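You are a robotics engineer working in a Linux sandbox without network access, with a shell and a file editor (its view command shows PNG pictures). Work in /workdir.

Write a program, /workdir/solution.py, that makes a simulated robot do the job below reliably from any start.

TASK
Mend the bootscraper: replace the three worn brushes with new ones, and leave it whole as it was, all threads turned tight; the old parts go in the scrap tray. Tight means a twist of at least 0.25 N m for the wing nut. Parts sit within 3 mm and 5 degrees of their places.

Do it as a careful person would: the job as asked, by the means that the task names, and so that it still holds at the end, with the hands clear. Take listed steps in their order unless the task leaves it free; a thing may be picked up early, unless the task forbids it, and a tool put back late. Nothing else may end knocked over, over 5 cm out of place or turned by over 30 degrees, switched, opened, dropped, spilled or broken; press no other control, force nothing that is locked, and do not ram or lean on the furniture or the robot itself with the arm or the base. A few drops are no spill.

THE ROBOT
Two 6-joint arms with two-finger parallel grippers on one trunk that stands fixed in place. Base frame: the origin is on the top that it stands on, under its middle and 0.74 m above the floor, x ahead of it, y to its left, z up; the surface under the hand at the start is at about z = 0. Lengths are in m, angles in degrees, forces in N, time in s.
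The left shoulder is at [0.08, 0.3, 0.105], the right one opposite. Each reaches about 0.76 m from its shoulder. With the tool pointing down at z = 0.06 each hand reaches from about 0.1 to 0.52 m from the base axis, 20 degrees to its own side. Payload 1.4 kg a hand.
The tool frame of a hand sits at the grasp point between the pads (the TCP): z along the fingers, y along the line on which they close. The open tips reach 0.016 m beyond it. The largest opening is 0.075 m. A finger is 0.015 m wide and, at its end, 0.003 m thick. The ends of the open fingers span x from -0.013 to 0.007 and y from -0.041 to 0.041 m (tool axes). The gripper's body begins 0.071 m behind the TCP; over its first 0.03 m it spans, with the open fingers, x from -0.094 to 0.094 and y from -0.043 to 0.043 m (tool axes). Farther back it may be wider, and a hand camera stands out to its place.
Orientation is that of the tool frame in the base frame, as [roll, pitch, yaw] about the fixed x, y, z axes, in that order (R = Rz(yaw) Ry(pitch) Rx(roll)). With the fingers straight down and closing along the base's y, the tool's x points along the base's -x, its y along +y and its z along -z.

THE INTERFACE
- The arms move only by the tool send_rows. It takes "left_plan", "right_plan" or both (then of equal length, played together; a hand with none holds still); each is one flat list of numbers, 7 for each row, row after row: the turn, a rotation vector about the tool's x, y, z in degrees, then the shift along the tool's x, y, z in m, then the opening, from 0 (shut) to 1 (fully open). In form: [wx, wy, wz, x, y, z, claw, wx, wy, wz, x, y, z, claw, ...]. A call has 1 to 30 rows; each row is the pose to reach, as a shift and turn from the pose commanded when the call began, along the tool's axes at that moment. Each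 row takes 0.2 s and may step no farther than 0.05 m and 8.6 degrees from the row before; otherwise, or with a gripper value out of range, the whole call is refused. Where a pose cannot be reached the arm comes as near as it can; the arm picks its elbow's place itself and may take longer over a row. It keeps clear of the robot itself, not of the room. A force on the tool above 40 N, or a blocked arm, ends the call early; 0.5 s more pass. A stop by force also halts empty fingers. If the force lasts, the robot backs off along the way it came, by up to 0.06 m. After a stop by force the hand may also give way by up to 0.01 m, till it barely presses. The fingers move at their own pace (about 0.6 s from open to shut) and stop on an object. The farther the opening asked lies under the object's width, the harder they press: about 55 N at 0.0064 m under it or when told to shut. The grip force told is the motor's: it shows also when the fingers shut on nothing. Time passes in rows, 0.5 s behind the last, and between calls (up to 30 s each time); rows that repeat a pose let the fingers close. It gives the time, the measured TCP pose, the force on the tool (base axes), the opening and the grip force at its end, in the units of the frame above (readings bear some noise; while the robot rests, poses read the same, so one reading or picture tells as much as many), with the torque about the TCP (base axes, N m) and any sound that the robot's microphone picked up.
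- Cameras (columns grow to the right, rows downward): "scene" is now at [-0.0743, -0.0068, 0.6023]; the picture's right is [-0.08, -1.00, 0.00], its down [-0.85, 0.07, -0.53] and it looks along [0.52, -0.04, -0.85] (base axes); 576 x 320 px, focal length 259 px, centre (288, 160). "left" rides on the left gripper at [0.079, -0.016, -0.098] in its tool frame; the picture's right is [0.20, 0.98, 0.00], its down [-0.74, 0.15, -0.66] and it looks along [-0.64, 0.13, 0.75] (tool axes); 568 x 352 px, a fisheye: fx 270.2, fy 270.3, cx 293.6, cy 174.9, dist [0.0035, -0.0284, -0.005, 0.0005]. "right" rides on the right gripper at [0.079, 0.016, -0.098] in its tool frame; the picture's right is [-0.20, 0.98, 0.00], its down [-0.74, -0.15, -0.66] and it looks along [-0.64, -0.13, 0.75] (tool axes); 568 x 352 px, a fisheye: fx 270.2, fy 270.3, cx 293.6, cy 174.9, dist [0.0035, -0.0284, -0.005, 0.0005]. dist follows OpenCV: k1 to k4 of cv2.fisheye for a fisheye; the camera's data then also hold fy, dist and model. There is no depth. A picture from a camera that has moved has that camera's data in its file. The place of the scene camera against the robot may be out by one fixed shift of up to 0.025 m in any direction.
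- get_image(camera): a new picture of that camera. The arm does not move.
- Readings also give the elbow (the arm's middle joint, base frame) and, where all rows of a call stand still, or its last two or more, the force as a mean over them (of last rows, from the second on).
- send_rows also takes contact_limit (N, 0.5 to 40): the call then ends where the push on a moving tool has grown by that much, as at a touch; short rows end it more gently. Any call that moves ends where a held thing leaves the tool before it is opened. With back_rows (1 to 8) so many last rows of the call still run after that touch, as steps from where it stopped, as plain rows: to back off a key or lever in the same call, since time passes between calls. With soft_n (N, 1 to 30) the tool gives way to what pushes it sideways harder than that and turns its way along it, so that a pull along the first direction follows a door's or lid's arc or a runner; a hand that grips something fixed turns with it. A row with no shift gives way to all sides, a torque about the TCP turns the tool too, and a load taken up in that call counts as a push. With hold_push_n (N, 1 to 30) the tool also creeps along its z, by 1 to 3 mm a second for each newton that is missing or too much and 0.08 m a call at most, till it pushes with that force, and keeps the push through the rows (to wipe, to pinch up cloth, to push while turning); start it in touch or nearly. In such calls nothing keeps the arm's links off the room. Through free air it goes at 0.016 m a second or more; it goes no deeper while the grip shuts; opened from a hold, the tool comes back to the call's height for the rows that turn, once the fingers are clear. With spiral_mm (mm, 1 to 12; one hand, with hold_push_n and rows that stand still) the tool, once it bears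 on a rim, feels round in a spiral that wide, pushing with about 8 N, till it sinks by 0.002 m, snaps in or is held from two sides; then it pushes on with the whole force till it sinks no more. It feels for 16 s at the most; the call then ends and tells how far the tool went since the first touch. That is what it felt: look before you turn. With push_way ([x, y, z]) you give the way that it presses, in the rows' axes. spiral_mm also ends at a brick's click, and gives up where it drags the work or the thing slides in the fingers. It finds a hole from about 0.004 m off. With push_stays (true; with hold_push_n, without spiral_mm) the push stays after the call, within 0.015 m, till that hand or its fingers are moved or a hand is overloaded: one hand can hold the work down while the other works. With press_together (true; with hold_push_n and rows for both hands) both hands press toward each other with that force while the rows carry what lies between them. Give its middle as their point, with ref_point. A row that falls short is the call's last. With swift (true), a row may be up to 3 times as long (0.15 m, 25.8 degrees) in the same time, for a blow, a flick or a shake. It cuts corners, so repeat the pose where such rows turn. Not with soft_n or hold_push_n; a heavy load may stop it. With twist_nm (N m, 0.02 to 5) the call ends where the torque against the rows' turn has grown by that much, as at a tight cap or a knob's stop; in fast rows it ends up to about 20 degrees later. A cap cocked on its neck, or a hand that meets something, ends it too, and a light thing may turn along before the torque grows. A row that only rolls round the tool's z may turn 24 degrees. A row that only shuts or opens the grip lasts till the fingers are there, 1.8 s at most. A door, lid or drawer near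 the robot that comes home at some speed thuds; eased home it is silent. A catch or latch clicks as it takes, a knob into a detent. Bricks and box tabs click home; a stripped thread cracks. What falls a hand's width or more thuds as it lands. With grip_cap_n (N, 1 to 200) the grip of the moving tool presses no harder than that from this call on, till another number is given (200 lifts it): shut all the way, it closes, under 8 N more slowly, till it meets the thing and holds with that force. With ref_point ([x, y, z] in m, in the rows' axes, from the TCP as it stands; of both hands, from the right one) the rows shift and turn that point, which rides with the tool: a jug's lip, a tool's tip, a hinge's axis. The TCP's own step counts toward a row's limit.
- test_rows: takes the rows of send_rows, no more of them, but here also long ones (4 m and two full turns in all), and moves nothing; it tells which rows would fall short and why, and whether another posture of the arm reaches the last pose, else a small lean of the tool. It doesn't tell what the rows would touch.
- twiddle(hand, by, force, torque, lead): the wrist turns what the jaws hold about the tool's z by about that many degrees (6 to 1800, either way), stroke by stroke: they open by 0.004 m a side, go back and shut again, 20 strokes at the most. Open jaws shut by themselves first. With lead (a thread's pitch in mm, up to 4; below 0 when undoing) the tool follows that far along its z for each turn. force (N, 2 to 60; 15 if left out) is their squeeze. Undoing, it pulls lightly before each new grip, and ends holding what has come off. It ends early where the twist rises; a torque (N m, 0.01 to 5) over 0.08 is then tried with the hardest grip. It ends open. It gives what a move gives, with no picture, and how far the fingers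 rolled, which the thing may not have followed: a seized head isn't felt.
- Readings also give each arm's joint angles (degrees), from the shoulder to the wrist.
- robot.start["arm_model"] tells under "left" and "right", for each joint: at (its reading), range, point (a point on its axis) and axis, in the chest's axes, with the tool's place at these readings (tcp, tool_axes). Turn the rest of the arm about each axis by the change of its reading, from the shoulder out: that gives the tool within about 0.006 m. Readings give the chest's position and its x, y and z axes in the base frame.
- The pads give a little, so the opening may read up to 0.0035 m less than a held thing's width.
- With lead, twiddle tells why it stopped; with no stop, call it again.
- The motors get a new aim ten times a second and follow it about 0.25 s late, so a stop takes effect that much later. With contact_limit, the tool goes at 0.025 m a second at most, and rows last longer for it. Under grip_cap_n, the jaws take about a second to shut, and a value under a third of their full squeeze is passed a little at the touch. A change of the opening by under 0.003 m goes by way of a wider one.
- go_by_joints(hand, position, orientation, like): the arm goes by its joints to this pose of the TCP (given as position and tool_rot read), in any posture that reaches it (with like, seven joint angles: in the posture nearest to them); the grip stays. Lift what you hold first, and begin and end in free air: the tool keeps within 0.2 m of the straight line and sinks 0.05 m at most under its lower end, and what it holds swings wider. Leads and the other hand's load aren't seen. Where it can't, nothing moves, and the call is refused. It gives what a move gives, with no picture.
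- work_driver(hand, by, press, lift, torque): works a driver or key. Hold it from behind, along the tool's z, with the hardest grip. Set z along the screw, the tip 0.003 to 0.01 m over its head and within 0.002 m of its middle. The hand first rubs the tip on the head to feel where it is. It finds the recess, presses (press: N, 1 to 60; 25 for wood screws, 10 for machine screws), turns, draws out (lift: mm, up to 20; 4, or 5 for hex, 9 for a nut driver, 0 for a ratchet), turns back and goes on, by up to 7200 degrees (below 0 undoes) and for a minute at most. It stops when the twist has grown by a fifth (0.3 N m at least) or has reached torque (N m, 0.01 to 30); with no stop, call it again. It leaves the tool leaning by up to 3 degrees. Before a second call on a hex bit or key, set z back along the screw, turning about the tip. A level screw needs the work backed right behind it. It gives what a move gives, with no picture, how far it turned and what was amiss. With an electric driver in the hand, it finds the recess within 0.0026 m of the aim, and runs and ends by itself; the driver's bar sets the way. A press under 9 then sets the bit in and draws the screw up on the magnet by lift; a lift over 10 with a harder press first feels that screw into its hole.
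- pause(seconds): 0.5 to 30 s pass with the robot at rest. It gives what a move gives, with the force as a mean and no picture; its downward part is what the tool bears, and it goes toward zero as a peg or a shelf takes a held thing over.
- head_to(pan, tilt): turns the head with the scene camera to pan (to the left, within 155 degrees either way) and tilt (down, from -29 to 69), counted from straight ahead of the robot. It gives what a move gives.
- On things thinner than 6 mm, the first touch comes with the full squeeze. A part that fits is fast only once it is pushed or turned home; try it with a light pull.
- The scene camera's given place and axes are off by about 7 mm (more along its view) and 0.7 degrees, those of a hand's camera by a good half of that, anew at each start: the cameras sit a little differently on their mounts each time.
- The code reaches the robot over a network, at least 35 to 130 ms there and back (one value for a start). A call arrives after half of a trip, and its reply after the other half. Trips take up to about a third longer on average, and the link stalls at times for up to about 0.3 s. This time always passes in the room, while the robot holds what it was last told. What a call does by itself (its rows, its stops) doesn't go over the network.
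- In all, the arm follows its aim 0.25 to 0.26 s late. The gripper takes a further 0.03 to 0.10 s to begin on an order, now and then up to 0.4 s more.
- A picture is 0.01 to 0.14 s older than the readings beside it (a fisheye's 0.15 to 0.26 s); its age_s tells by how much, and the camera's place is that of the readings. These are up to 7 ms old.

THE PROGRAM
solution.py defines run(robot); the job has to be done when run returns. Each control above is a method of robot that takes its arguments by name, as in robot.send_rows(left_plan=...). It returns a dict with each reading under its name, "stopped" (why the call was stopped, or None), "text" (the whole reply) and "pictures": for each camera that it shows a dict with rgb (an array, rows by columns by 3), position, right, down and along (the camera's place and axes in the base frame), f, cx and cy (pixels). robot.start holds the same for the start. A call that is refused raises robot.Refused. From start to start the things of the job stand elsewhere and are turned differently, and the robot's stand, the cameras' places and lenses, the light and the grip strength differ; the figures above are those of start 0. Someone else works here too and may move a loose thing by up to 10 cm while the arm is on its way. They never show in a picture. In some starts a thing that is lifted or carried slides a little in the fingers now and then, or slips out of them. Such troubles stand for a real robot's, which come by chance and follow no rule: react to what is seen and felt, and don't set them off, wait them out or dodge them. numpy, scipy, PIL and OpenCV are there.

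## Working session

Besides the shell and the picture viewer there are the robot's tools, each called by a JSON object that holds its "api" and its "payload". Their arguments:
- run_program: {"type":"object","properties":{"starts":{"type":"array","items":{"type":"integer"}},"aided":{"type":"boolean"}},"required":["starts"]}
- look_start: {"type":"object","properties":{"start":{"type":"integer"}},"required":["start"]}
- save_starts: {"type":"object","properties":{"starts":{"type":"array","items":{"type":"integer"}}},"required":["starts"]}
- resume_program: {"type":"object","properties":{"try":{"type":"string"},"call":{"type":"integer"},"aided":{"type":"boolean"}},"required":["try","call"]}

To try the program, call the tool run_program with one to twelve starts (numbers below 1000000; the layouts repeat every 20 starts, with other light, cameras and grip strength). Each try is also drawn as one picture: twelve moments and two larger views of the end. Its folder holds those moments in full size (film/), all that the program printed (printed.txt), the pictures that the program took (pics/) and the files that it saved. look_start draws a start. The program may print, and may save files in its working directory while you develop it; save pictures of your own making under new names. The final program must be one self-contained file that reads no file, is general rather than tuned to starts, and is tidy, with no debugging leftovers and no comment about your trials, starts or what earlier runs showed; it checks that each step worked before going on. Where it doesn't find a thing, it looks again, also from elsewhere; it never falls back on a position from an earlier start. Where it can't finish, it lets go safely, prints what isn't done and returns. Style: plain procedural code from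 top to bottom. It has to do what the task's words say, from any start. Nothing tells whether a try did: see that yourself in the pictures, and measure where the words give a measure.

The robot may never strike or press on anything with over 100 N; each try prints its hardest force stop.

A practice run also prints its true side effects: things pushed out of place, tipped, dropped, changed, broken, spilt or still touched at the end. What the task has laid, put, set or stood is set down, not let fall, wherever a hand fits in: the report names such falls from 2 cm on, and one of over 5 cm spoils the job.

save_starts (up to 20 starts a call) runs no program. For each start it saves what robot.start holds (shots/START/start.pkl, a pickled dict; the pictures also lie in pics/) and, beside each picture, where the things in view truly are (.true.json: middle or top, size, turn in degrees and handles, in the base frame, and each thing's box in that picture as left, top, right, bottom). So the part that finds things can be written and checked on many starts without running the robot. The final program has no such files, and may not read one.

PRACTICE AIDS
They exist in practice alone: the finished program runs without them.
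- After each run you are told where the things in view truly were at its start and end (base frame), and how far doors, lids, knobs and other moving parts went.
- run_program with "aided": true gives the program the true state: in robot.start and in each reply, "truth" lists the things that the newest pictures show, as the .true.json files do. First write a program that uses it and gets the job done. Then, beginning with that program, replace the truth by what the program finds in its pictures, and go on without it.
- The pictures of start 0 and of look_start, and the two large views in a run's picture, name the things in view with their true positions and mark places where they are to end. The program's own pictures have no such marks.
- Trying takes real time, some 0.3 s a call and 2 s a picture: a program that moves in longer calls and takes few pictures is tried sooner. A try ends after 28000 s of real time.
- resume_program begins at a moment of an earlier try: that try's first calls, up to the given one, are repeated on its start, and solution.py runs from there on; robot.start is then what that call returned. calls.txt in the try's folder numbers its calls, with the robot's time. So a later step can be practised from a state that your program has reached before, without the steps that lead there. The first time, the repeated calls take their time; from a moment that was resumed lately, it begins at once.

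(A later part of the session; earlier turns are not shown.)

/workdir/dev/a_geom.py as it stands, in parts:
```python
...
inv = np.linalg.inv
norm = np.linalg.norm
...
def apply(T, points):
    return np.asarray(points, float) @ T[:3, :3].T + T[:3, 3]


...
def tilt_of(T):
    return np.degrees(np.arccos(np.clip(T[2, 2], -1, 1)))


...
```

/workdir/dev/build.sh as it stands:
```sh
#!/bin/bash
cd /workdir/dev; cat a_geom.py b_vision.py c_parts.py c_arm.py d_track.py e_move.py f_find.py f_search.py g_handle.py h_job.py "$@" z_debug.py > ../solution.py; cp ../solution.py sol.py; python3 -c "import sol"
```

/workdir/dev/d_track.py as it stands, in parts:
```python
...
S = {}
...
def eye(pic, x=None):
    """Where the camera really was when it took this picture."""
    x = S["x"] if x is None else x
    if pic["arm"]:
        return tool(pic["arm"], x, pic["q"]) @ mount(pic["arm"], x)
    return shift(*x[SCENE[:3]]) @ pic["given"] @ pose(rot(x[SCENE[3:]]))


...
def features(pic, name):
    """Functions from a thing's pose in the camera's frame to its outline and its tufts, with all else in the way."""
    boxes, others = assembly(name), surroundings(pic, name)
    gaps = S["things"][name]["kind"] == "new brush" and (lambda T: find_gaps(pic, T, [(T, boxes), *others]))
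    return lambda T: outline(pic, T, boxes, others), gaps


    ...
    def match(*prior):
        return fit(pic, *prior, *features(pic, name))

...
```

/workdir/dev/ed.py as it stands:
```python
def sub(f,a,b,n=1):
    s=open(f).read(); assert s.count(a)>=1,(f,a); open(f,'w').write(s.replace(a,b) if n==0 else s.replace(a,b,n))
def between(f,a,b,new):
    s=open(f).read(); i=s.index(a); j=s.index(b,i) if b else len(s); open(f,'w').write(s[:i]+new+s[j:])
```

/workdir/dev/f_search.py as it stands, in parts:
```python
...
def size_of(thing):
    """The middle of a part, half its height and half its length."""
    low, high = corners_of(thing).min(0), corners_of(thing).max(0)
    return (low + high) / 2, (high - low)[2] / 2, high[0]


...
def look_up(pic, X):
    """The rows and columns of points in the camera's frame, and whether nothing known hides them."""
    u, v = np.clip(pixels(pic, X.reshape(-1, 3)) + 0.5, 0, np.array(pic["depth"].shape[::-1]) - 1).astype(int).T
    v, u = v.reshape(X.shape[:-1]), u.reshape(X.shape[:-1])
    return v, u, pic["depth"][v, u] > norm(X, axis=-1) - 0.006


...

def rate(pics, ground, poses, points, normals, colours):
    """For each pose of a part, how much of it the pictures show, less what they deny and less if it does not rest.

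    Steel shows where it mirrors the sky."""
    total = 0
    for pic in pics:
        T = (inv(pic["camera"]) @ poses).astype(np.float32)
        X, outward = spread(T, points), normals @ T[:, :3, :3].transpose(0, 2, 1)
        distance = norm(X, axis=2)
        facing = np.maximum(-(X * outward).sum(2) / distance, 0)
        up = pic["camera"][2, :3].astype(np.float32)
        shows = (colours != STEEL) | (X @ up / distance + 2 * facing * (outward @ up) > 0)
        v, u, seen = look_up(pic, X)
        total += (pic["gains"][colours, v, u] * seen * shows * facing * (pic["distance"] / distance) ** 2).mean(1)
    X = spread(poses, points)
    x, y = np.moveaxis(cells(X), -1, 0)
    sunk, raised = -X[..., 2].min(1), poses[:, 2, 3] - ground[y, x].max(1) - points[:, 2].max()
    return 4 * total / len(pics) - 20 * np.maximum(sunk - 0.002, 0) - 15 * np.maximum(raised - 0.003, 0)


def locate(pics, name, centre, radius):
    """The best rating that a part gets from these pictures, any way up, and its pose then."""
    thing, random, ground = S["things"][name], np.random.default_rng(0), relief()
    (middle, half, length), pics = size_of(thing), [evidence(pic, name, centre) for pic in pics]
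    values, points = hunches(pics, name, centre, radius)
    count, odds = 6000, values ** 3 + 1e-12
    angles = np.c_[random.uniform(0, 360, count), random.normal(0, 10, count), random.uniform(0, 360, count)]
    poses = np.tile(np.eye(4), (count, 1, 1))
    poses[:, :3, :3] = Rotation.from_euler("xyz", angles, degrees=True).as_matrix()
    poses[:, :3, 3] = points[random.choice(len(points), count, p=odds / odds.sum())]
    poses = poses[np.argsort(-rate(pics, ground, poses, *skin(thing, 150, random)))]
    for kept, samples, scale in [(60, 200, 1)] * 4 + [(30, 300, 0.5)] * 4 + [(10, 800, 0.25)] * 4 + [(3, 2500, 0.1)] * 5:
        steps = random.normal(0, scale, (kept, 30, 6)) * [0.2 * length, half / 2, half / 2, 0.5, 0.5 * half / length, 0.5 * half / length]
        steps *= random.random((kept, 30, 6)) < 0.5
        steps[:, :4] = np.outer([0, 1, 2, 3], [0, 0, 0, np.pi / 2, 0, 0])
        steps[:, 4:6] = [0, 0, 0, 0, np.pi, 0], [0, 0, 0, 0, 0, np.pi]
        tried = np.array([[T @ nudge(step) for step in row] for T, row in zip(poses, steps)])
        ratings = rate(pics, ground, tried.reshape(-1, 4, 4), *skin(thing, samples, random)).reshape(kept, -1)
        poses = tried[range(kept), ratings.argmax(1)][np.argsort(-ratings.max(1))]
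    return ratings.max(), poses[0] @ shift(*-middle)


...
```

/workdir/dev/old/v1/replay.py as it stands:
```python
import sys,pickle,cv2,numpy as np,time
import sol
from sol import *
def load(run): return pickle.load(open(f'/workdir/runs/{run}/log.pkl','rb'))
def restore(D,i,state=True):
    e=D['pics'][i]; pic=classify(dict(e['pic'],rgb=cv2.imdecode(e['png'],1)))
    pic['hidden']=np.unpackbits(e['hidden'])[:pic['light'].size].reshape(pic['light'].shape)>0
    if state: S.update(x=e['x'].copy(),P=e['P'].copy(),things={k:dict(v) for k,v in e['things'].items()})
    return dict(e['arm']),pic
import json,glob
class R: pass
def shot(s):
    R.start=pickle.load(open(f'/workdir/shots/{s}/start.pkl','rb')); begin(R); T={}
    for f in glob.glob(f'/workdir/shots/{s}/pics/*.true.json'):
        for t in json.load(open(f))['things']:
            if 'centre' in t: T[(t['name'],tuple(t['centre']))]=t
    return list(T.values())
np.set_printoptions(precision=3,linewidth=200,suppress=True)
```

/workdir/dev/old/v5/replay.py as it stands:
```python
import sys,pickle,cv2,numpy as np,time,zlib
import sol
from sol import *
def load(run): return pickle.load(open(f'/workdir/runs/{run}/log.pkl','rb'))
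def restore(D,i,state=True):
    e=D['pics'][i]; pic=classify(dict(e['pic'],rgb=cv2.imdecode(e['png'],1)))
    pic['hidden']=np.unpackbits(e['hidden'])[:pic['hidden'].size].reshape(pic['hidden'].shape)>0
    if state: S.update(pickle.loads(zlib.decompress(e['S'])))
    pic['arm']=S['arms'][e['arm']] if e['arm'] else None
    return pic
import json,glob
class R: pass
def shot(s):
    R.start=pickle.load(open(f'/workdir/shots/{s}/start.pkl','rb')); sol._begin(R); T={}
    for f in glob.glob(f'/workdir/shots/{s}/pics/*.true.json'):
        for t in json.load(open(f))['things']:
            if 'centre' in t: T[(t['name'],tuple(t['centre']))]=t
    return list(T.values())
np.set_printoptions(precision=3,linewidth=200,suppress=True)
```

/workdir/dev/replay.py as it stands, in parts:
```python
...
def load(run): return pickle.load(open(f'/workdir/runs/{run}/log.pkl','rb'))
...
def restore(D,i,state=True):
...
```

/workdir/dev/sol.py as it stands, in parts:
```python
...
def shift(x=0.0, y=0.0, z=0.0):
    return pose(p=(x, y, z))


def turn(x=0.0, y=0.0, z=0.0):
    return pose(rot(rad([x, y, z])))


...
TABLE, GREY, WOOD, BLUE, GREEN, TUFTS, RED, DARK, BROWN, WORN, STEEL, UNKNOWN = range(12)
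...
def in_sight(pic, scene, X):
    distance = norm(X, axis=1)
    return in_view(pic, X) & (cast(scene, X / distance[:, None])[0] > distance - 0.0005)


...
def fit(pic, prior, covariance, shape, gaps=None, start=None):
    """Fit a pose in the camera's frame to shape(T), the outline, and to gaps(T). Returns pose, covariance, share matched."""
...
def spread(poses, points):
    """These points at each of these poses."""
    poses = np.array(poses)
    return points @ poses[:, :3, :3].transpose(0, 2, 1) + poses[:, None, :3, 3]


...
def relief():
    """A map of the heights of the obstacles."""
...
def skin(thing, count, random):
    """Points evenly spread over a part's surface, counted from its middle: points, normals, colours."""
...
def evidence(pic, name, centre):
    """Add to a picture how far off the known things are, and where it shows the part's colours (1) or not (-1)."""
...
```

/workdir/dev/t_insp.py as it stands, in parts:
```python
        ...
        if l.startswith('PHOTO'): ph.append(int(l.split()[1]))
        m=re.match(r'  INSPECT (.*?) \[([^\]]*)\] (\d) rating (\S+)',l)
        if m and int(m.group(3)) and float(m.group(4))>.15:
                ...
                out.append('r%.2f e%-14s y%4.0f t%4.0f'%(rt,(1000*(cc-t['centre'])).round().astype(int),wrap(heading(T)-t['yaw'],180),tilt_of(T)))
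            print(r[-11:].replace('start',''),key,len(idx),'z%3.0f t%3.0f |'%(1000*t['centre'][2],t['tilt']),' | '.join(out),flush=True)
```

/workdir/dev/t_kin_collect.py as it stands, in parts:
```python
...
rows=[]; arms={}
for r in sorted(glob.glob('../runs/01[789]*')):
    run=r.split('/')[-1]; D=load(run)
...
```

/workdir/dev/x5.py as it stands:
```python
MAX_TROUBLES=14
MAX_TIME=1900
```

```bash
cd /workdir/dev; cat > e6.py <<'E'
from ed import *
sub('f_search.py','''def rate(pics, ground, poses, points, normals, colours):
''','''def in_sight(thing, points, cameras):
    """For each place of the camera, which of these points on a part the part itself does not hide."""
    ways, seen = cameras[:, None] - points + 1e-9, True
    for low, high, _, _ in thing["boxes"]:
        a, b = (((corner - size_of(thing)[0]).astype(np.float32) - points) / ways for corner in (low, high))
        enters, leaves = np.minimum(a, b).max(2), np.maximum(a, b).min(2)
        seen &= (enters > leaves) | (enters < 0.002)
    return seen


def rate(pics, ground, thing, poses, points, normals, colours):
''')
sub('f_search.py','''        v, u, seen = look_up(pic, X)
        total +=''','''        v, u, seen = look_up(pic, X)
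        seen &= in_sight(thing, points, inv(T)[:, :3, 3])
        total +=''')
sub('f_search.py','rate(pics, ground, poses, *skin','rate(pics, ground, thing, poses, *skin')
sub('f_search.py','rate(pics, ground, tried','rate(pics, ground, thing, tried')
E
python3 e6.py; ./build.sh x5.py; grep -n "^from\|^import\|inv\b" a_geom.py | head; grep -n "def box" -A3 *.py | head -5
cat > t_insp2.py <<'E'
from replay import *
import re,sol
old=sol.in_sight; n=0
for r in sorted(glob.glob('../runs/01[789]*')):
    try: D=load(r.split('/')[-1])
    except Exception: continue
    ph=[]; cnt={}
    for l in D['lines']:
        if l.startswith('PHOTO'): ph.append(int(l.split()[1]))
        m=re.match(r'  INSPECT (.*?) \[([^\]]*)\] (\d) rating (\S+)',l)
        if m and int(m.group(3)) and float(m.group(4))>.15 and 'nut' not in m.group(1):
            cnt[m.group(1)]=cnt.get(m.group(1),0)+1
            if cnt[m.group(1)]>2+2*('99' in r): continue
            n+=1
            if n%2!=int(sys.argv[1]): continue
            name=m.group(1); c=np.array(m.group(2).split(),float)/1000; idx=ph[-int(m.group(3)):]
            try:
                pics=[restore(D,i) for i in idx]
                for p in pics: p['arm']=S['arms'][p['arm']['name']]
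                th=S['things'][name]; key={"new": "green", "wor": "worn"}.get(name[:3], "black")
                tr=[t for t in (D['pics'][idx[-1]]['truth'] or [])+(D['pics'][min(idx[-1]+1,len(D['pics'])-1)]['truth'] or []) if t['name'].startswith(key)]
                if not tr: continue
                out=[]
                for sol.in_sight in (lambda *a:True),old:
                    t0=time.time(); rt,T=locate(pics,name,c,.08+size_of(th)[2]); cc=apply(T,size_of(th)[0]); t=min(tr,key=lambda t:norm(cc-t['centre']))
                    out.append('r%.2f e%2.0f t%4.0f %.0fs'%(rt,1000*norm(cc-t['centre']),tilt_of(T),time.time()-t0))
                print(key,r[-11:].replace('start',''),len(idx),'z%3.0f t%3.0f |'%(1000*t['centre'][2],t['tilt']),' | '.join(out),flush=True)
            except Exception as e: print(r[-11:],'err',repr(e)[:50])
E
(OMP_NUM_THREADS=1 timeout 560 python3 t_insp2.py 0 > /tmp/a.txt 2>&1 & OMP_NUM_THREADS=1 timeout 560 python3 t_insp2.py 1 > /tmp/b.txt 2>&1; wait); sort /tmp/a.txt /tmp/b.txt
```

```text
1:import cv2
2:import numpy as np
3:from scipy.spatial import ConvexHull
4:from scipy.spatial.transform import Rotation
5:from scipy.special import expit
7:inv = np.linalg.inv
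b_vision.py:85:def box(x, y, z, colour, radius=0.0):
b_vision.py-86-    """A coloured box. Its edges are matched to pictures if their radius is given."""
b_vision.py-87-    return np.array([min(x), min(y), min(z)]), np.array([max(x), max(y), max(z)]), colour, radius
b_vision.py-88-
--
black 017_47 3 z 54 t  0 | r0.19 e 5 t   5 3s | r0.18 e 2 t   3 5s
black 017_47 3 z 54 t  0 | r0.21 e 4 t   4 2s | r0.21 e 3 t   6 5s
black 017_48 3 z 54 t  0 | r0.23 e 5 t   3 2s | r0.25 e 3 t   4 6s
black 017_48 3 z 54 t  0 | r0.23 e 5 t   4 3s | r0.24 e 4 t   3 6s
black 018_66 3 z 32 t  0 | r0.52 e 6 t   8 3s | r0.55 e 9 t 171 6s
black 018_66 3 z 32 t  0 | r0.73 e 4 t   1 3s | r0.73 e 1 t   2 6s
black 019_81 3 z 54 t  0 | r0.41 e 6 t   4 3s | r0.48 e 7 t   4 6s
black 019_81 3 z 54 t  0 | r0.41 e 6 t   5 3s | r0.48 e 8 t   3 5s
black 019_95 3 z 54 t  0 | r0.28 e 5 t   2 3s | r0.31 e 7 t   5 5s
black 019_99 3 z 28 t 90 | r0.57 e10 t  59 2s | r0.58 e 9 t  60 6s
black 019_99 3 z 28 t 90 | r0.61 e 3 t  75 2s | r0.61 e 1 t  77 6s
black 019_99 3 z 28 t 90 | r0.74 e 9 t  54 3s | r0.74 e 8 t  57 6s
black 019_99 3 z 28 t 90 | r0.76 e 5 t  59 2s | r0.76 e 5 t  59 5s
green 017_41 2 z 19 t  0 | r0.54 e 5 t  13 2s | r0.61 e 3 t   3 3s
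green 017_41 3 z 19 t  0 | r0.44 e 7 t   3 2s | r0.49 e 7 t   8 5s
green 017_47 1 z 19 t  0 | r0.80 e 9 t   4 1s | r0.84 e 8 t  10 2s
green 017_47 2 z 19 t  0 | r0.49 e 4 t  10 2s | r0.54 e 3 t   9 3s
green 018_62 3 z 27 t  0 | r0.60 e 2 t   4 2s | r0.65 e 2 t   3 6s
green 018_73 1 z 19 t  0 | r0.44 e 5 t   7 1s | r0.43 e 5 t   7 2s
green 018_73 1 z 19 t  0 | r0.55 e 6 t  12 1s | r0.55 e 5 t   9 2s
green 018_79 3 z 19 t  0 | r0.51 e 7 t   4 2s | r0.57 e 6 t   3 5s
green 019_90 3 z 19 t  0 | r0.50 e 2 t   3 3s | r0.56 e 3 t   5 6s
green 019_92 3 z 27 t  0 | r0.56 e 6 t   5 3s | r0.61 e 8 t   8 5s
green 019_99 3 z 19 t  0 | r0.56 e 4 t   3 2s | r0.62 e 5 t   5 5s
worn 017_24 2 z 19 t  0 | r0.63 e 2 t  12 1s | r0.64 e 3 t  12 3s
worn 017_24 2 z 19 t  0 | r0.63 e 8 t   2 2s | r0.63 e12 t  11 3s
worn 017_41 2 z 19 t  0 | r0.53 e13 t 100 2s | r0.52 e11 t  96 3s
worn 017_48 3 z 19 t  0 | r0.61 e27 t  94 2s | r0.59 e24 t   5 5s
worn 017_48 3 z 27 t  0 | r0.58 e 4 t  25 3s | r0.55 e 2 t  22 5s
worn 017_48 3 z 31 t 94 | r0.38 e 8 t 104 2s | r0.37 e 6 t 104 5s
worn 017_48 3 z 31 t 94 | r0.44 e14 t   4 3s | r0.45 e16 t  98 5s
worn 018_68 2 z 19 t  0 | r0.51 e14 t  92 2s | r0.51 e12 t  89 4s
worn 018_68 2 z 19 t  0 | r0.51 e16 t  87 2s | r0.51 e11 t  94 4s
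worn 019_99 2 z 19 t  0 | r0.68 e 7 t   9 2s | r0.66 e 4 t   0 4s
worn 019_99 3 z 43 t 10 | r0.61 e11 t  18 2s | r0.58 e11 t  22 5s
worn 019_99 3 z 43 t 10 | r0.68 e16 t  16 2s | r0.64 e14 t  13 5s
```

```bash
cd /workdir/dev; cat > /tmp/t.py <<'E'
from replay import *
D=load('019_start99'); name='right side brush'
idx=(91,92,93)
pics=[restore(D,i) for i in idx]
for p in pics: p['arm']=S['arms']['right']
thing=S['things'][name]; middle=size_of(thing)[0]; c=np.array([0.135, -0.604, 0.028])
ev=[evidence(p,name,c) for p in pics]; g=relief(); points,normals,colours=skin(thing,5000,np.random.default_rng(0))
ims=[]
for roll,d in (50,[.012,.004,-.001]),(90,[.006,.004,0]):
    P=shift(*c+d)@turn(z=90)@turn(x=roll); row=[]
    for pic in ev:
        T=(inv(pic['camera'])@P)[None].astype(np.float32); X,outward=spread(T,points),normals@T[:,:3,:3].transpose(0,2,1)
        distance=norm(X,axis=2); facing=np.maximum(-(X*outward).sum(2)/distance,0); v,u,seen=look_up(pic,X); seen&=in_sight(thing,points,inv(T)[:,:3,3])
        w=(pic['gains'][colours,v,u]*seen*facing*(pic['distance']/distance)**2)[0]*4/len(points)
        print(roll,[(round(w[(colours==k)&(w>0)].sum(),2),round(w[(colours==k)&(w<0)].sum(),2)) for k in (WOOD,DARK)])
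        a=pic['rgb'][:,:,::-1].copy()
        for k in np.flatnonzero((facing[0]>0)&seen[0]): a[v[0,k],u[0,k]]=(0,255,0) if w[k]>0 else (0,0,255)
        row.append(a[::-1,::-1][60:340,130:430])
    ims.append(np.hstack(row))
cv2.imwrite('../pics/m.png',cv2.resize(np.vstack(ims),None,fx=1.3,fy=1.3))
E
PYTHONPATH=.:$PYTHONPATH python3 /tmp/t.py
```

```text
50 [(np.float64(0.65), np.float64(-0.02)), (np.float64(0.14), np.float64(-0.03))]
50 [(np.float64(0.74), np.float64(-0.06)), (np.float64(0.03), np.float64(-0.01))]
50 [(np.float64(0.82), np.float64(-0.02)), (np.float64(0.0), np.float64(-0.0))]
90 [(np.float64(0.75), np.float64(-0.06)), (np.float64(0.02), np.float64(-0.0))]
90 [(np.float64(0.72), np.float64(-0.06)), (np.float64(0.0), np.float64(-0.0))]
90 [(np.float64(0.77), np.float64(-0.1)), (np.float64(0.0), np.float64(-0.0))]
```

View /workdir/pics/m.png

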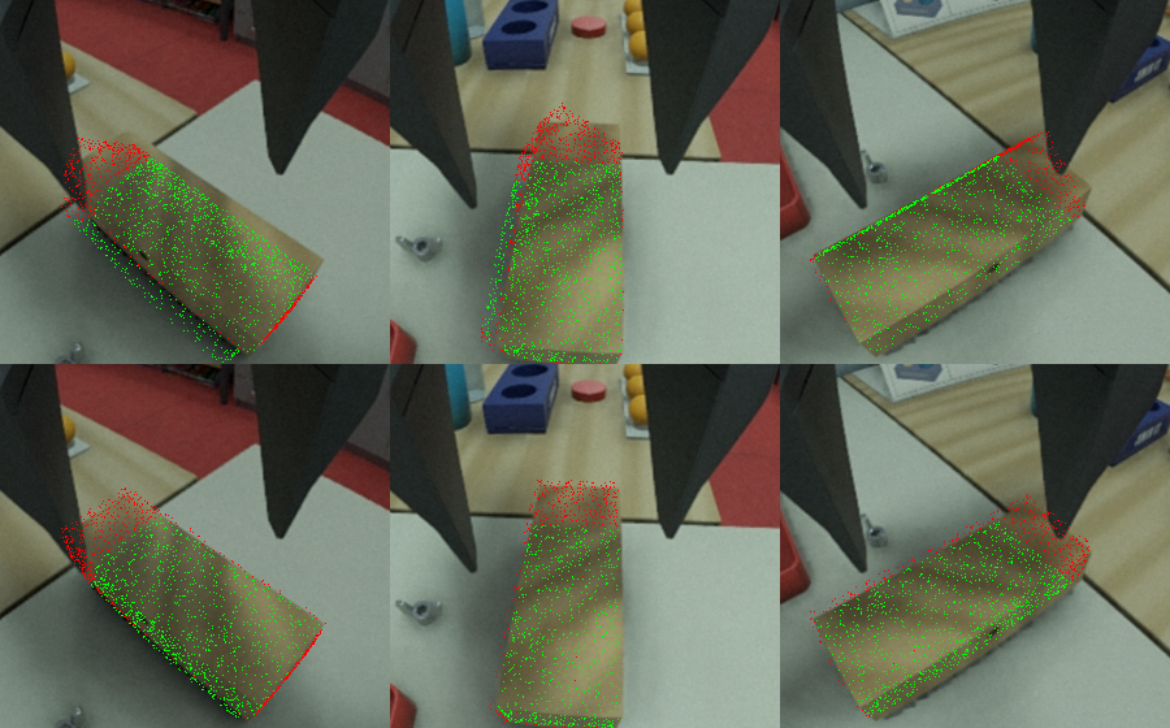

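```bash
cd /workdir/dev; cp old/v9/f_search.py . 2>/dev/null || ls old old/v9; ./build.sh x5.py; grep -n "^def outline" -A40 b_vision.py; grep -n "^def fit" -A42 b_vision.py
```

```text
126:def outline(pic, T, boxes, others):
127-    """Visible points on box edges where the colour changes: points, outward normals, inner colour."""
128-    edges = []
129-    for low, high, colour, radius in boxes:
130-        for axis in range(3) if radius else ():
131-            for first, second in (-1, -1), (-1, 1), (1, -1), (1, 1):
132-                corner, along = np.roll([0, first, second], axis), np.eye(3)[axis]
133-                steps = ticks((high - low)[axis] / 2 - 0.0015, 0.003)[:, None]
134-                points = (low + high + corner * (high - low)) / 2 + steps * along
135-                edges.append(np.c_[points, np.tile([*along, *corner, radius, colour], (len(steps), 1))])
136-    edges, scene = np.concatenate(edges), [(T, boxes), *others]
137-    edges = edges[in_sight(pic, scene, apply(T, edges[:, :3]))]
138-    points, along, corners, radii, colours = np.split(edges, [3, 6, 9, 10], 1)
139-    uv, normals, colours = pixels(pic, apply(T, points)), edge_normals(pic, T, points, along), colours[:, 0].astype(int)
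140-    a, far_a, b, far_b = (cast(scene, rays(pic, uv + k * normals))[1] for k in (-0.4, -3, 0.4, 3))
141-    flip = b == colours
142-    normals[flip] *= -1
143-    ok = (a != b) & (a == far_a) & (b == far_b) & ((a == colours) | flip) & (np.where(flip, a, b) != UNKNOWN)
144-    out = np.cross(along, points - inv(T)[:3, 3])
145-    out *= (np.sign((out * corners).sum(1)) / norm(out, axis=1))[:, None]
146-    return (points + radii * (out - corners))[ok], normals[ok], colours[ok]
147-
148-
149-TUFT = np.array([0.008, 0.0085, 0])
150-GAPS = np.array([TUFT * (i, j, 0) + (0, 0, 0.038) for i in range(-8, 9) for j in (-1, 0, 1)])
151-CELL = np.array([(a, b, 0) for a in np.arange(-2.5, 3) / 6 for b in np.arange(-2.5, 3) / 6])
152-
153-
154-def find_gaps(pic, T, scene):
155-    """Where the dark gaps between a new brush's tufts lie: points, weighted normals, places found, which are clear."""
156-    X = apply(T, (GAPS[:, None] + CELL * TUFT).reshape(-1, 3))
157-    seen = in_sight(pic, scene, X).reshape(len(GAPS), -1).all(1)
158-    light = sample(pic["maps"][TUFTS], pixels(pic, X).reshape(len(GAPS), -1, 2))
159-    uv, found = pixels(pic, apply(T, GAPS)), []
160-    for axis in 0, 1:
161-        step, normals = TUFT * np.eye(3)[axis], edge_normals(pic, T, GAPS, np.eye(3)[1 - axis])
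162-        wave = -light @ np.exp(2j * np.pi * CELL[:, axis]) / len(CELL)
163-        size = np.abs(((pixels(pic, apply(T, GAPS + step)) - uv) * normals).sum(1))
164-        places = pixels(pic, apply(T, GAPS + step * np.angle(wave)[:, None] / (2 * np.pi)))
165-        found.append([v[seen & (size > 7)] for v in (GAPS, normals * np.minimum(14 / size, 1)[:, None], places,
166-                                                     np.abs(wave) > 0.02)])
214:def fit(pic, prior, covariance, shape, gaps=None, start=None):
215-    """Fit a pose in the camera's frame to shape(T), the outline, and to gaps(T). Returns pose, covariance, share matched."""
216-    T, prior_info, rounds = prior if start is None else start, inv(covariance), [(4, 1.5), (3, 1), (3, 1), (3, 1)]
217-    points, normals, colours = shape(T)
218-    if len(points) >= 20 and (start is None or not gaps):
219-        uv, rounds = pixels(pic, apply(T, points)), [(10, 6), (7, 3)] + rounds
220-        spread = sum((pixels(pic, apply(T @ nudge(e), points)) - uv) ** 2 for e in np.linalg.cholesky(covariance).T)
221-        spread = np.sqrt(np.median(spread.sum(1)))
222-        if spread > 4 and start is None:
223-            found = slide_outline(pic, uv, normals, colours, min(3 * int(spread), 45))
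224-            T, _ = align(pic, T, np.r_[points, points], np.repeat(np.eye(2), len(points), 0), np.r_[found, found],
225-                         prior, prior_info, 20)
226-    for reach, scale in rounds:
227-        points, normals, colours = shape(T)
228-        matches = [gaps(T)] if gaps and reach < 5 else []
229-        if len(points):
230-            matches.append((points, normals, *find_edges(pic, pixels(pic, apply(T, points)), normals, colours, reach)))
231-        if sum(len(match[0]) for match in matches) < 20:
232-            if reach > 4:
233-                continue
234-            return prior, covariance, 0.0
235-        points, normals, found, ok = map(np.concatenate, zip(*matches))
236-        T, info = align(pic, T, points[ok], normals[ok], found[ok], prior, prior_info, scale)
237-    miss = ((found - pixels(pic, apply(T, points))) * normals).sum(1)
238-    good = ok & (np.abs(miss) < 1.5)
239-    note_fit(pic, T, points, good)  #D
240-    return T, inv(info), good.mean()
241-
242-
243-# ---------------------------------------------------------------- searching pictures from above
244-
245-def overhead(pic, image, xs, ys, z, unseen=0.0):
246-    """A picture's map laid onto the level plane at height z."""
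247-    x, y = np.meshgrid(xs, ys)
248-    X = apply(inv(pic["camera"]), np.c_[x.ravel(), y.ravel(), np.full(x.size, z)])
249-    values = sample(image, pixels(pic, X).reshape(*x.shape, 2))
250-    return np.where(in_view(pic, X).reshape(x.shape), values, np.float32(unseen))
251-
252-
253-def ticks(reach, cell):
254-    return cell * np.arange(-int(reach / cell), int(reach / cell) + 1)
255-
256-
```

```bash
cd /workdir/dev; diff old/v9/f_search.py f_search.py; cat > /tmp/t.py <<'E'
from replay import *
D=load('019_start99'); name='right side brush'
for idx in (88,89,90),(91,92,93),(94,95,96):
    pics=[restore(D,i) for i in idx]
    for p in pics: p['arm']=S['arms']['right']
    thing=S['things'][name]; middle=size_of(thing)[0]; c=np.array([0.135, -0.604, 0.028])
    r,T=locate(pics,name,c,.17); print(r,tilt_of(T),apply(T,middle))
    for roll in -40,-20,0,20,40,60:
        T0=T@shift(*middle)@turn(x=roll)@shift(*-middle); out=[]
        for p in pics:
            Tf,_,sh=fit(p,inv(eye(p))@T0,np.diag(np.r_[.005,.005,.005,.12,.03,.04]**2),*features(p,name)); W=eye(p)@Tf
            out.append('%.2f t%3.0f %s'%(sh,tilt_of(W),(1000*apply(W,middle)).round()))
        print(roll,' | '.join(out))
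E
PYTHONPATH=.:$PYTHONPATH python3 /tmp/t.py
```

```text
0.6884877365221139 57.10413510676667 [ 0.145 -0.603  0.026]
-40 0.46 t 13 [ 139. -602.   30.] | 0.59 t 37 [ 145. -602.   31.] | 0.65 t 23 [ 140. -604.   38.]
-20 0.44 t 38 [ 133. -604.   33.] | 0.59 t 39 [ 145. -604.   28.] | 0.65 t 34 [ 142. -605.   33.]
0 0.75 t 70 [ 144. -598.   31.] | 0.48 t 61 [ 145. -601.   23.] | 0.71 t 55 [ 137. -603.   41.]
20 0.87 t 86 [ 139. -602.   22.] | 0.76 t 89 [ 139. -602.   22.] | 0.67 t 84 [ 134. -602.   30.]
40 0.72 t 93 [ 143. -599.   30.] | 0.76 t 90 [ 138. -602.   22.] | 0.66 t 96 [ 133. -603.   29.]
60 0.68 t115 [ 138. -597.   31.] | 0.63 t126 [ 135. -606.   21.] | 0.66 t106 [ 130. -605.   35.]
0.7623883178172092 55.33874153218811 [ 0.147 -0.602  0.026]
-40 0.78 t  9 [ 141. -600.   30.] | 0.40 t 16 [ 138. -603.   27.] | 0.64 t 21 [ 145. -603.   33.]
-20 0.55 t 36 [ 133. -600.   35.] | 0.66 t 40 [ 146. -601.   27.] | 0.71 t 34 [ 147. -602.   28.]
0 0.90 t 68 [ 146. -600.   33.] | 0.65 t 60 [ 146. -601.   19.] | 0.68 t 55 [ 141. -603.   35.]
20 0.89 t 73 [ 144. -600.   29.] | 0.79 t 88 [ 140. -601.   23.] | 0.80 t 86 [ 139. -601.   23.]
40 0.78 t 96 [ 142. -600.   27.] | 0.70 t 96 [ 137. -601.   24.] | 0.79 t 95 [ 138. -602.   24.]
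60 0.80 t114 [ 139. -600.   31.] | 0.68 t124 [ 136. -603.   20.] | 0.77 t105 [ 134. -602.   30.]
0.7594418468275173 55.785419817811366 [ 0.159 -0.602  0.026]
-40 0.53 t 25 [ 169. -601.   19.] | 0.67 t 33 [ 160. -600.   29.] | 0.75 t 20 [ 158. -603.   33.]
-20 0.55 t 35 [ 146. -601.   33.] | 0.69 t 37 [ 161. -601.   24.] | 0.76 t 35 [ 160. -602.   28.]
0 0.86 t 65 [ 157. -601.   31.] | 0.64 t 61 [ 161. -601.   19.] | 0.76 t 54 [ 154. -603.   35.]
20 0.90 t 79 [ 153. -601.   22.] | 0.76 t 83 [ 155. -601.   21.] | 0.84 t 84 [ 153. -601.   23.]
40 0.86 t 96 [ 154. -601.   27.] | 0.84 t 92 [ 152. -601.   22.] | 0.81 t 94 [ 151. -601.   24.]
60 0.84 t113 [ 150. -600.   31.] | 0.71 t124 [ 150. -602.   21.] | 0.81 t104 [ 147. -602.   31.]
```

```bash
cd /workdir/dev; for r in 84 92; do awk '/put_on_nut \(.right/{f=1} f' ../runs/019_start$r/log.txt | sed 's/lag \[[^]]*\]//; s/  */ /g; s/base \[.*//' | grep -E "GRIP|spots|TRUE|TROUBLE|cap_n|PHOTO|INSPECT" | head -24 | cut -c1-150; echo; done
```

```text
GRIP right wing nut right [-0.004 0. 0.02 ] lean 15 0
PHOTO 71 right
 spots [('0.88', array([ 202., -193., 0.]), -38)]
 TRUE right wing nut [ 194. -183. 11.] -39.0 0 est-true [ 7.6 -10.5 0. ] 1.0 
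t818 c538 r [ 205.6 -195.2 17. ] yaw 141.7 z [-11.9 8.9] F [ 0.7 -0.6 1. ] Mz 0.05 gap 3.0 52.8 {'grip_cap_n': 200} 
TROUBLE the fingers did not close on the right wing nut
t820 c539 r [ 205.4 -195.3 16.7] yaw 141.6 z [-12. 8.9] F [ 0.5 -0.4 0.9] Mz 0.02 gap 51.4 0.1 {'grip_cap_n': 200} 
GRIP right wing nut right [ 0.004 -0. 0.02 ] lean 15 0
PHOTO 72 right
 spots [('0.44', array([ 184., -178., 0.]), -38)]
 TRUE right wing nut [ 188. -180. 11.] -38.0 0 est-true [-3.9 2. 0. ] 0.0 
t833 c548 r [ 182. -176.6 19.1] yaw -37.9 z [11.3 -9.5] F [-0.4 -0.1 2.3] Mz -0.01 gap 3.0 52.6 {'grip_cap_n': 200} 
TROUBLE the fingers did not close on the right wing nut
t834 c549 r [ 182. -176.7 18.3] yaw -37.9 z [11.2 -9.5] F [-1.1 0.7 1. ] Mz 0.01 gap 51.8 0.0 {'grip_cap_n': 200} 
GRIP right wing nut right [-0.004 0. 0.02 ] lean 15 0
PHOTO 73 right
 spots [('0.84', array([ 195., -188., 0.]), -38)]
 TRUE right wing nut [ 188. -180. 11.] -39.0 0 est-true [ 6.6 -8.5 0. ] 1.0 
t847 c558 r [ 194.9 -190.8 20.3] yaw 142.0 z [-12. 8.6] F [ 1.3 -0.3 3.5] Mz 0.0 gap 3.0 52.6 {'grip_cap_n': 200} 
TROUBLE the fingers did not close on the right wing nut
t848 c559 r [ 194.8 -190.9 20.1] yaw 141.8 z [-12. 8.5] F [-0.2 -0.1 1.6] Mz -0.05 gap 52.2 0.1 {'grip_cap_n': 200} 
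GRIP right wing nut right [-0.004 0. 0.02 ] lean 15 0
PHOTO 74 right
 spots [('0.84', array([ 193., -191., 0.]), -38)]

GRIP right wing nut right [-0.004 0. 0.02 ] lean 15 0
PHOTO 82 right
 spots [('0.71', array([ 185., -182., 0.]), -22)]
 TRUE right wing nut [ 193. -177. 11.] 158.0 0 est-true [-7.9 -4.7 0. ] 0.0 
t912 c607 r [ 181.5 -182.5 16.4] yaw -21.8 z [13.2 -5.9] F [0.8 0.7 1.2] Mz 0.04 gap 2.9 60.2 {'grip_cap_n': 200} 
TROUBLE the fingers did not close on the right wing nut
t914 c608 r [ 181.1 -183.2 15.8] yaw -21.6 z [13. -5.9] F [1.1 0.3 0.1] Mz 0.01 gap 51.9 0.1 {'grip_cap_n': 200} 
GRIP right wing nut right [-0.004 0. 0.02 ] lean 15 0
PHOTO 83 right
 spots [('0.72', array([ 196., -188., 0.]), -22)]
 TRUE right wing nut [ 205. -187. 11.] 158.0 0 est-true [-8.9 -0.7 0. ] 0.0 
t922 c617 r [ 191.1 -185.9 20.2] yaw -21.8 z [13.4 -5.9] F [-0.6 0.9 1.3] Mz -0.02 gap 2.7 59.9 {'grip_cap_n': 200} 
TROUBLE the fingers did not close on the right wing nut
t923 c618 r [ 191.1 -185.9 20.1] yaw -21.8 z [13.4 -5.9] F [0.2 1. 0.8] Mz -0.01 gap 51.7 0.0 {'grip_cap_n': 200} 
GRIP right wing nut right [-0.004 0. 0.02 ] lean 15 0
PHOTO 84 right
 spots [('0.75', array([ 197., -188., 0.]), -22)]
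 TRUE right wing nut [ 206. -186. 11.] 157.0 0 est-true [-8.9 -2.2 0. ] 1.0 
t931 c627 r [ 192.5 -188.4 17.2] yaw -22.0 z [13.5 -5.8] F [ 0.9 -0.2 1. ] Mz 0.01 gap 2.9 59.9 {'grip_cap_n': 200} 
TROUBLE the fingers did not close on the right wing nut
t933 c628 r [ 192.5 -188.6 16.9] yaw -22.0 z [13.4 -5.9] F [-0.8 -0.4 1.3] Mz 0.02 gap 51.9 0.1 {'grip_cap_n': 200} 
GRIP right wing nut right [-0.004 0. 0.02 ] lean 15 0
PHOTO 85 right
 spots [('0.76', array([ 203., -192., 0.]), -22)]
```

```bash
cd /workdir/dev; for r in 84 92; do grep -A12 "PARK right wing" ../runs/019_start$r/log.txt | grep -E "PARK|TRUE|short" | head -5 | sed 's/base \[.*//; s/  */ /g'; done; python3 view.py 019_start84 3 0.7 71 72 73 raw; grep -n "^def spot_nut" -A42 b_vision.py
```

```text
 PARK right wing nut [ 200. -180.] room 0.02
 TRUE right wing nut [ 198. -179. 39.] -38.0 1 est-true [-0.1 -1.9 -8.7] -6.9 
 TRUE right wing nut [ 195. -183. 16.] -39.0 2 est-true [-0.2 -0.8 -9.1] -6.0 
 short -4.1
 TRUE right wing nut [ 194. -183. 11.] -39.0 0 est-true [ 0.6 -1. -0. ] -6.0 
 PARK right wing nut [ 200. -180.] room 0.02
 TRUE right wing nut [ 198. -176. 38.] 159.0 0 est-true [ 2.6 -5.3 -11.4] 21.1 
 TRUE right wing nut [ 195. -176. 18.] 158.0 1 est-true [ 3.8 -5.5 -11.7] 21.9 
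 short -4.7
 TRUE right wing nut [ 193. -177. 11.] 158.0 0 est-true [ 5.6 -4.7 0. ] 21.9 
297:def spot_nut(pic, centre, radius, z, least):
298-    """Where upright wing nuts stand, best first: a dark bore in a bright ring, and two wing tips that mirror the sky."""
299-    cell = 0.0005
300-    xs, ys = centre[0] + ticks(radius + 0.02, cell), centre[1] + ticks(radius + 0.02, cell)
301-    logs = np.log(pic["img"] + 6)
302-    light = overhead(pic, logs[..., 2], xs, ys, z + HUB_TOP)
303-    x, y = np.meshgrid(ticks(0.008, cell), ticks(0.008, cell))
304-    r, angle = np.hypot(x, y), np.degrees(np.arctan2(y, x))
305-    areas = [r < 0.004] + [(np.abs(r - 0.006) < 0.001) & (np.abs(wrap(angle - a)) < 30) for a in range(0, 360, 45)]
306-    bore, *ring = (sweep(light, area / area.sum()) for area in areas)
307-    score = ((np.min(ring, 0) + np.mean(ring, 0)) / 2 - bore) * (sweep(1.0 * (light == 0), r < 0.008) < 0.5)
308-    x, y = np.meshgrid(xs, ys)
309-    score[np.hypot(x - centre[0], y - centre[1]) > radius] = 0
310-    tint, found = cv2.GaussianBlur(logs[..., 2] - logs[..., 1], (0, 0), 2), []
311-    while score.max() > least and len(found) < 4:
312-        i = np.unravel_index(score.argmax(), score.shape)
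313-        poses = [shift(x[i], y[i], z) @ turn(z=yaw) for yaw in range(-90, 90, 4)]
314-        tips = [apply(inv(pic["camera"]) @ T, [(0.0155, 0, 0.021), (-0.0155, 0, 0.021)]) for T in poses]
315-        found.append((score[i], poses[sample(tint, np.array([pixels(pic, X) for X in tips])).sum(1).argmax()]))
316-        score[np.hypot(x - x[i], y - y[i]) < 0.02] = 0
317-    return found
```

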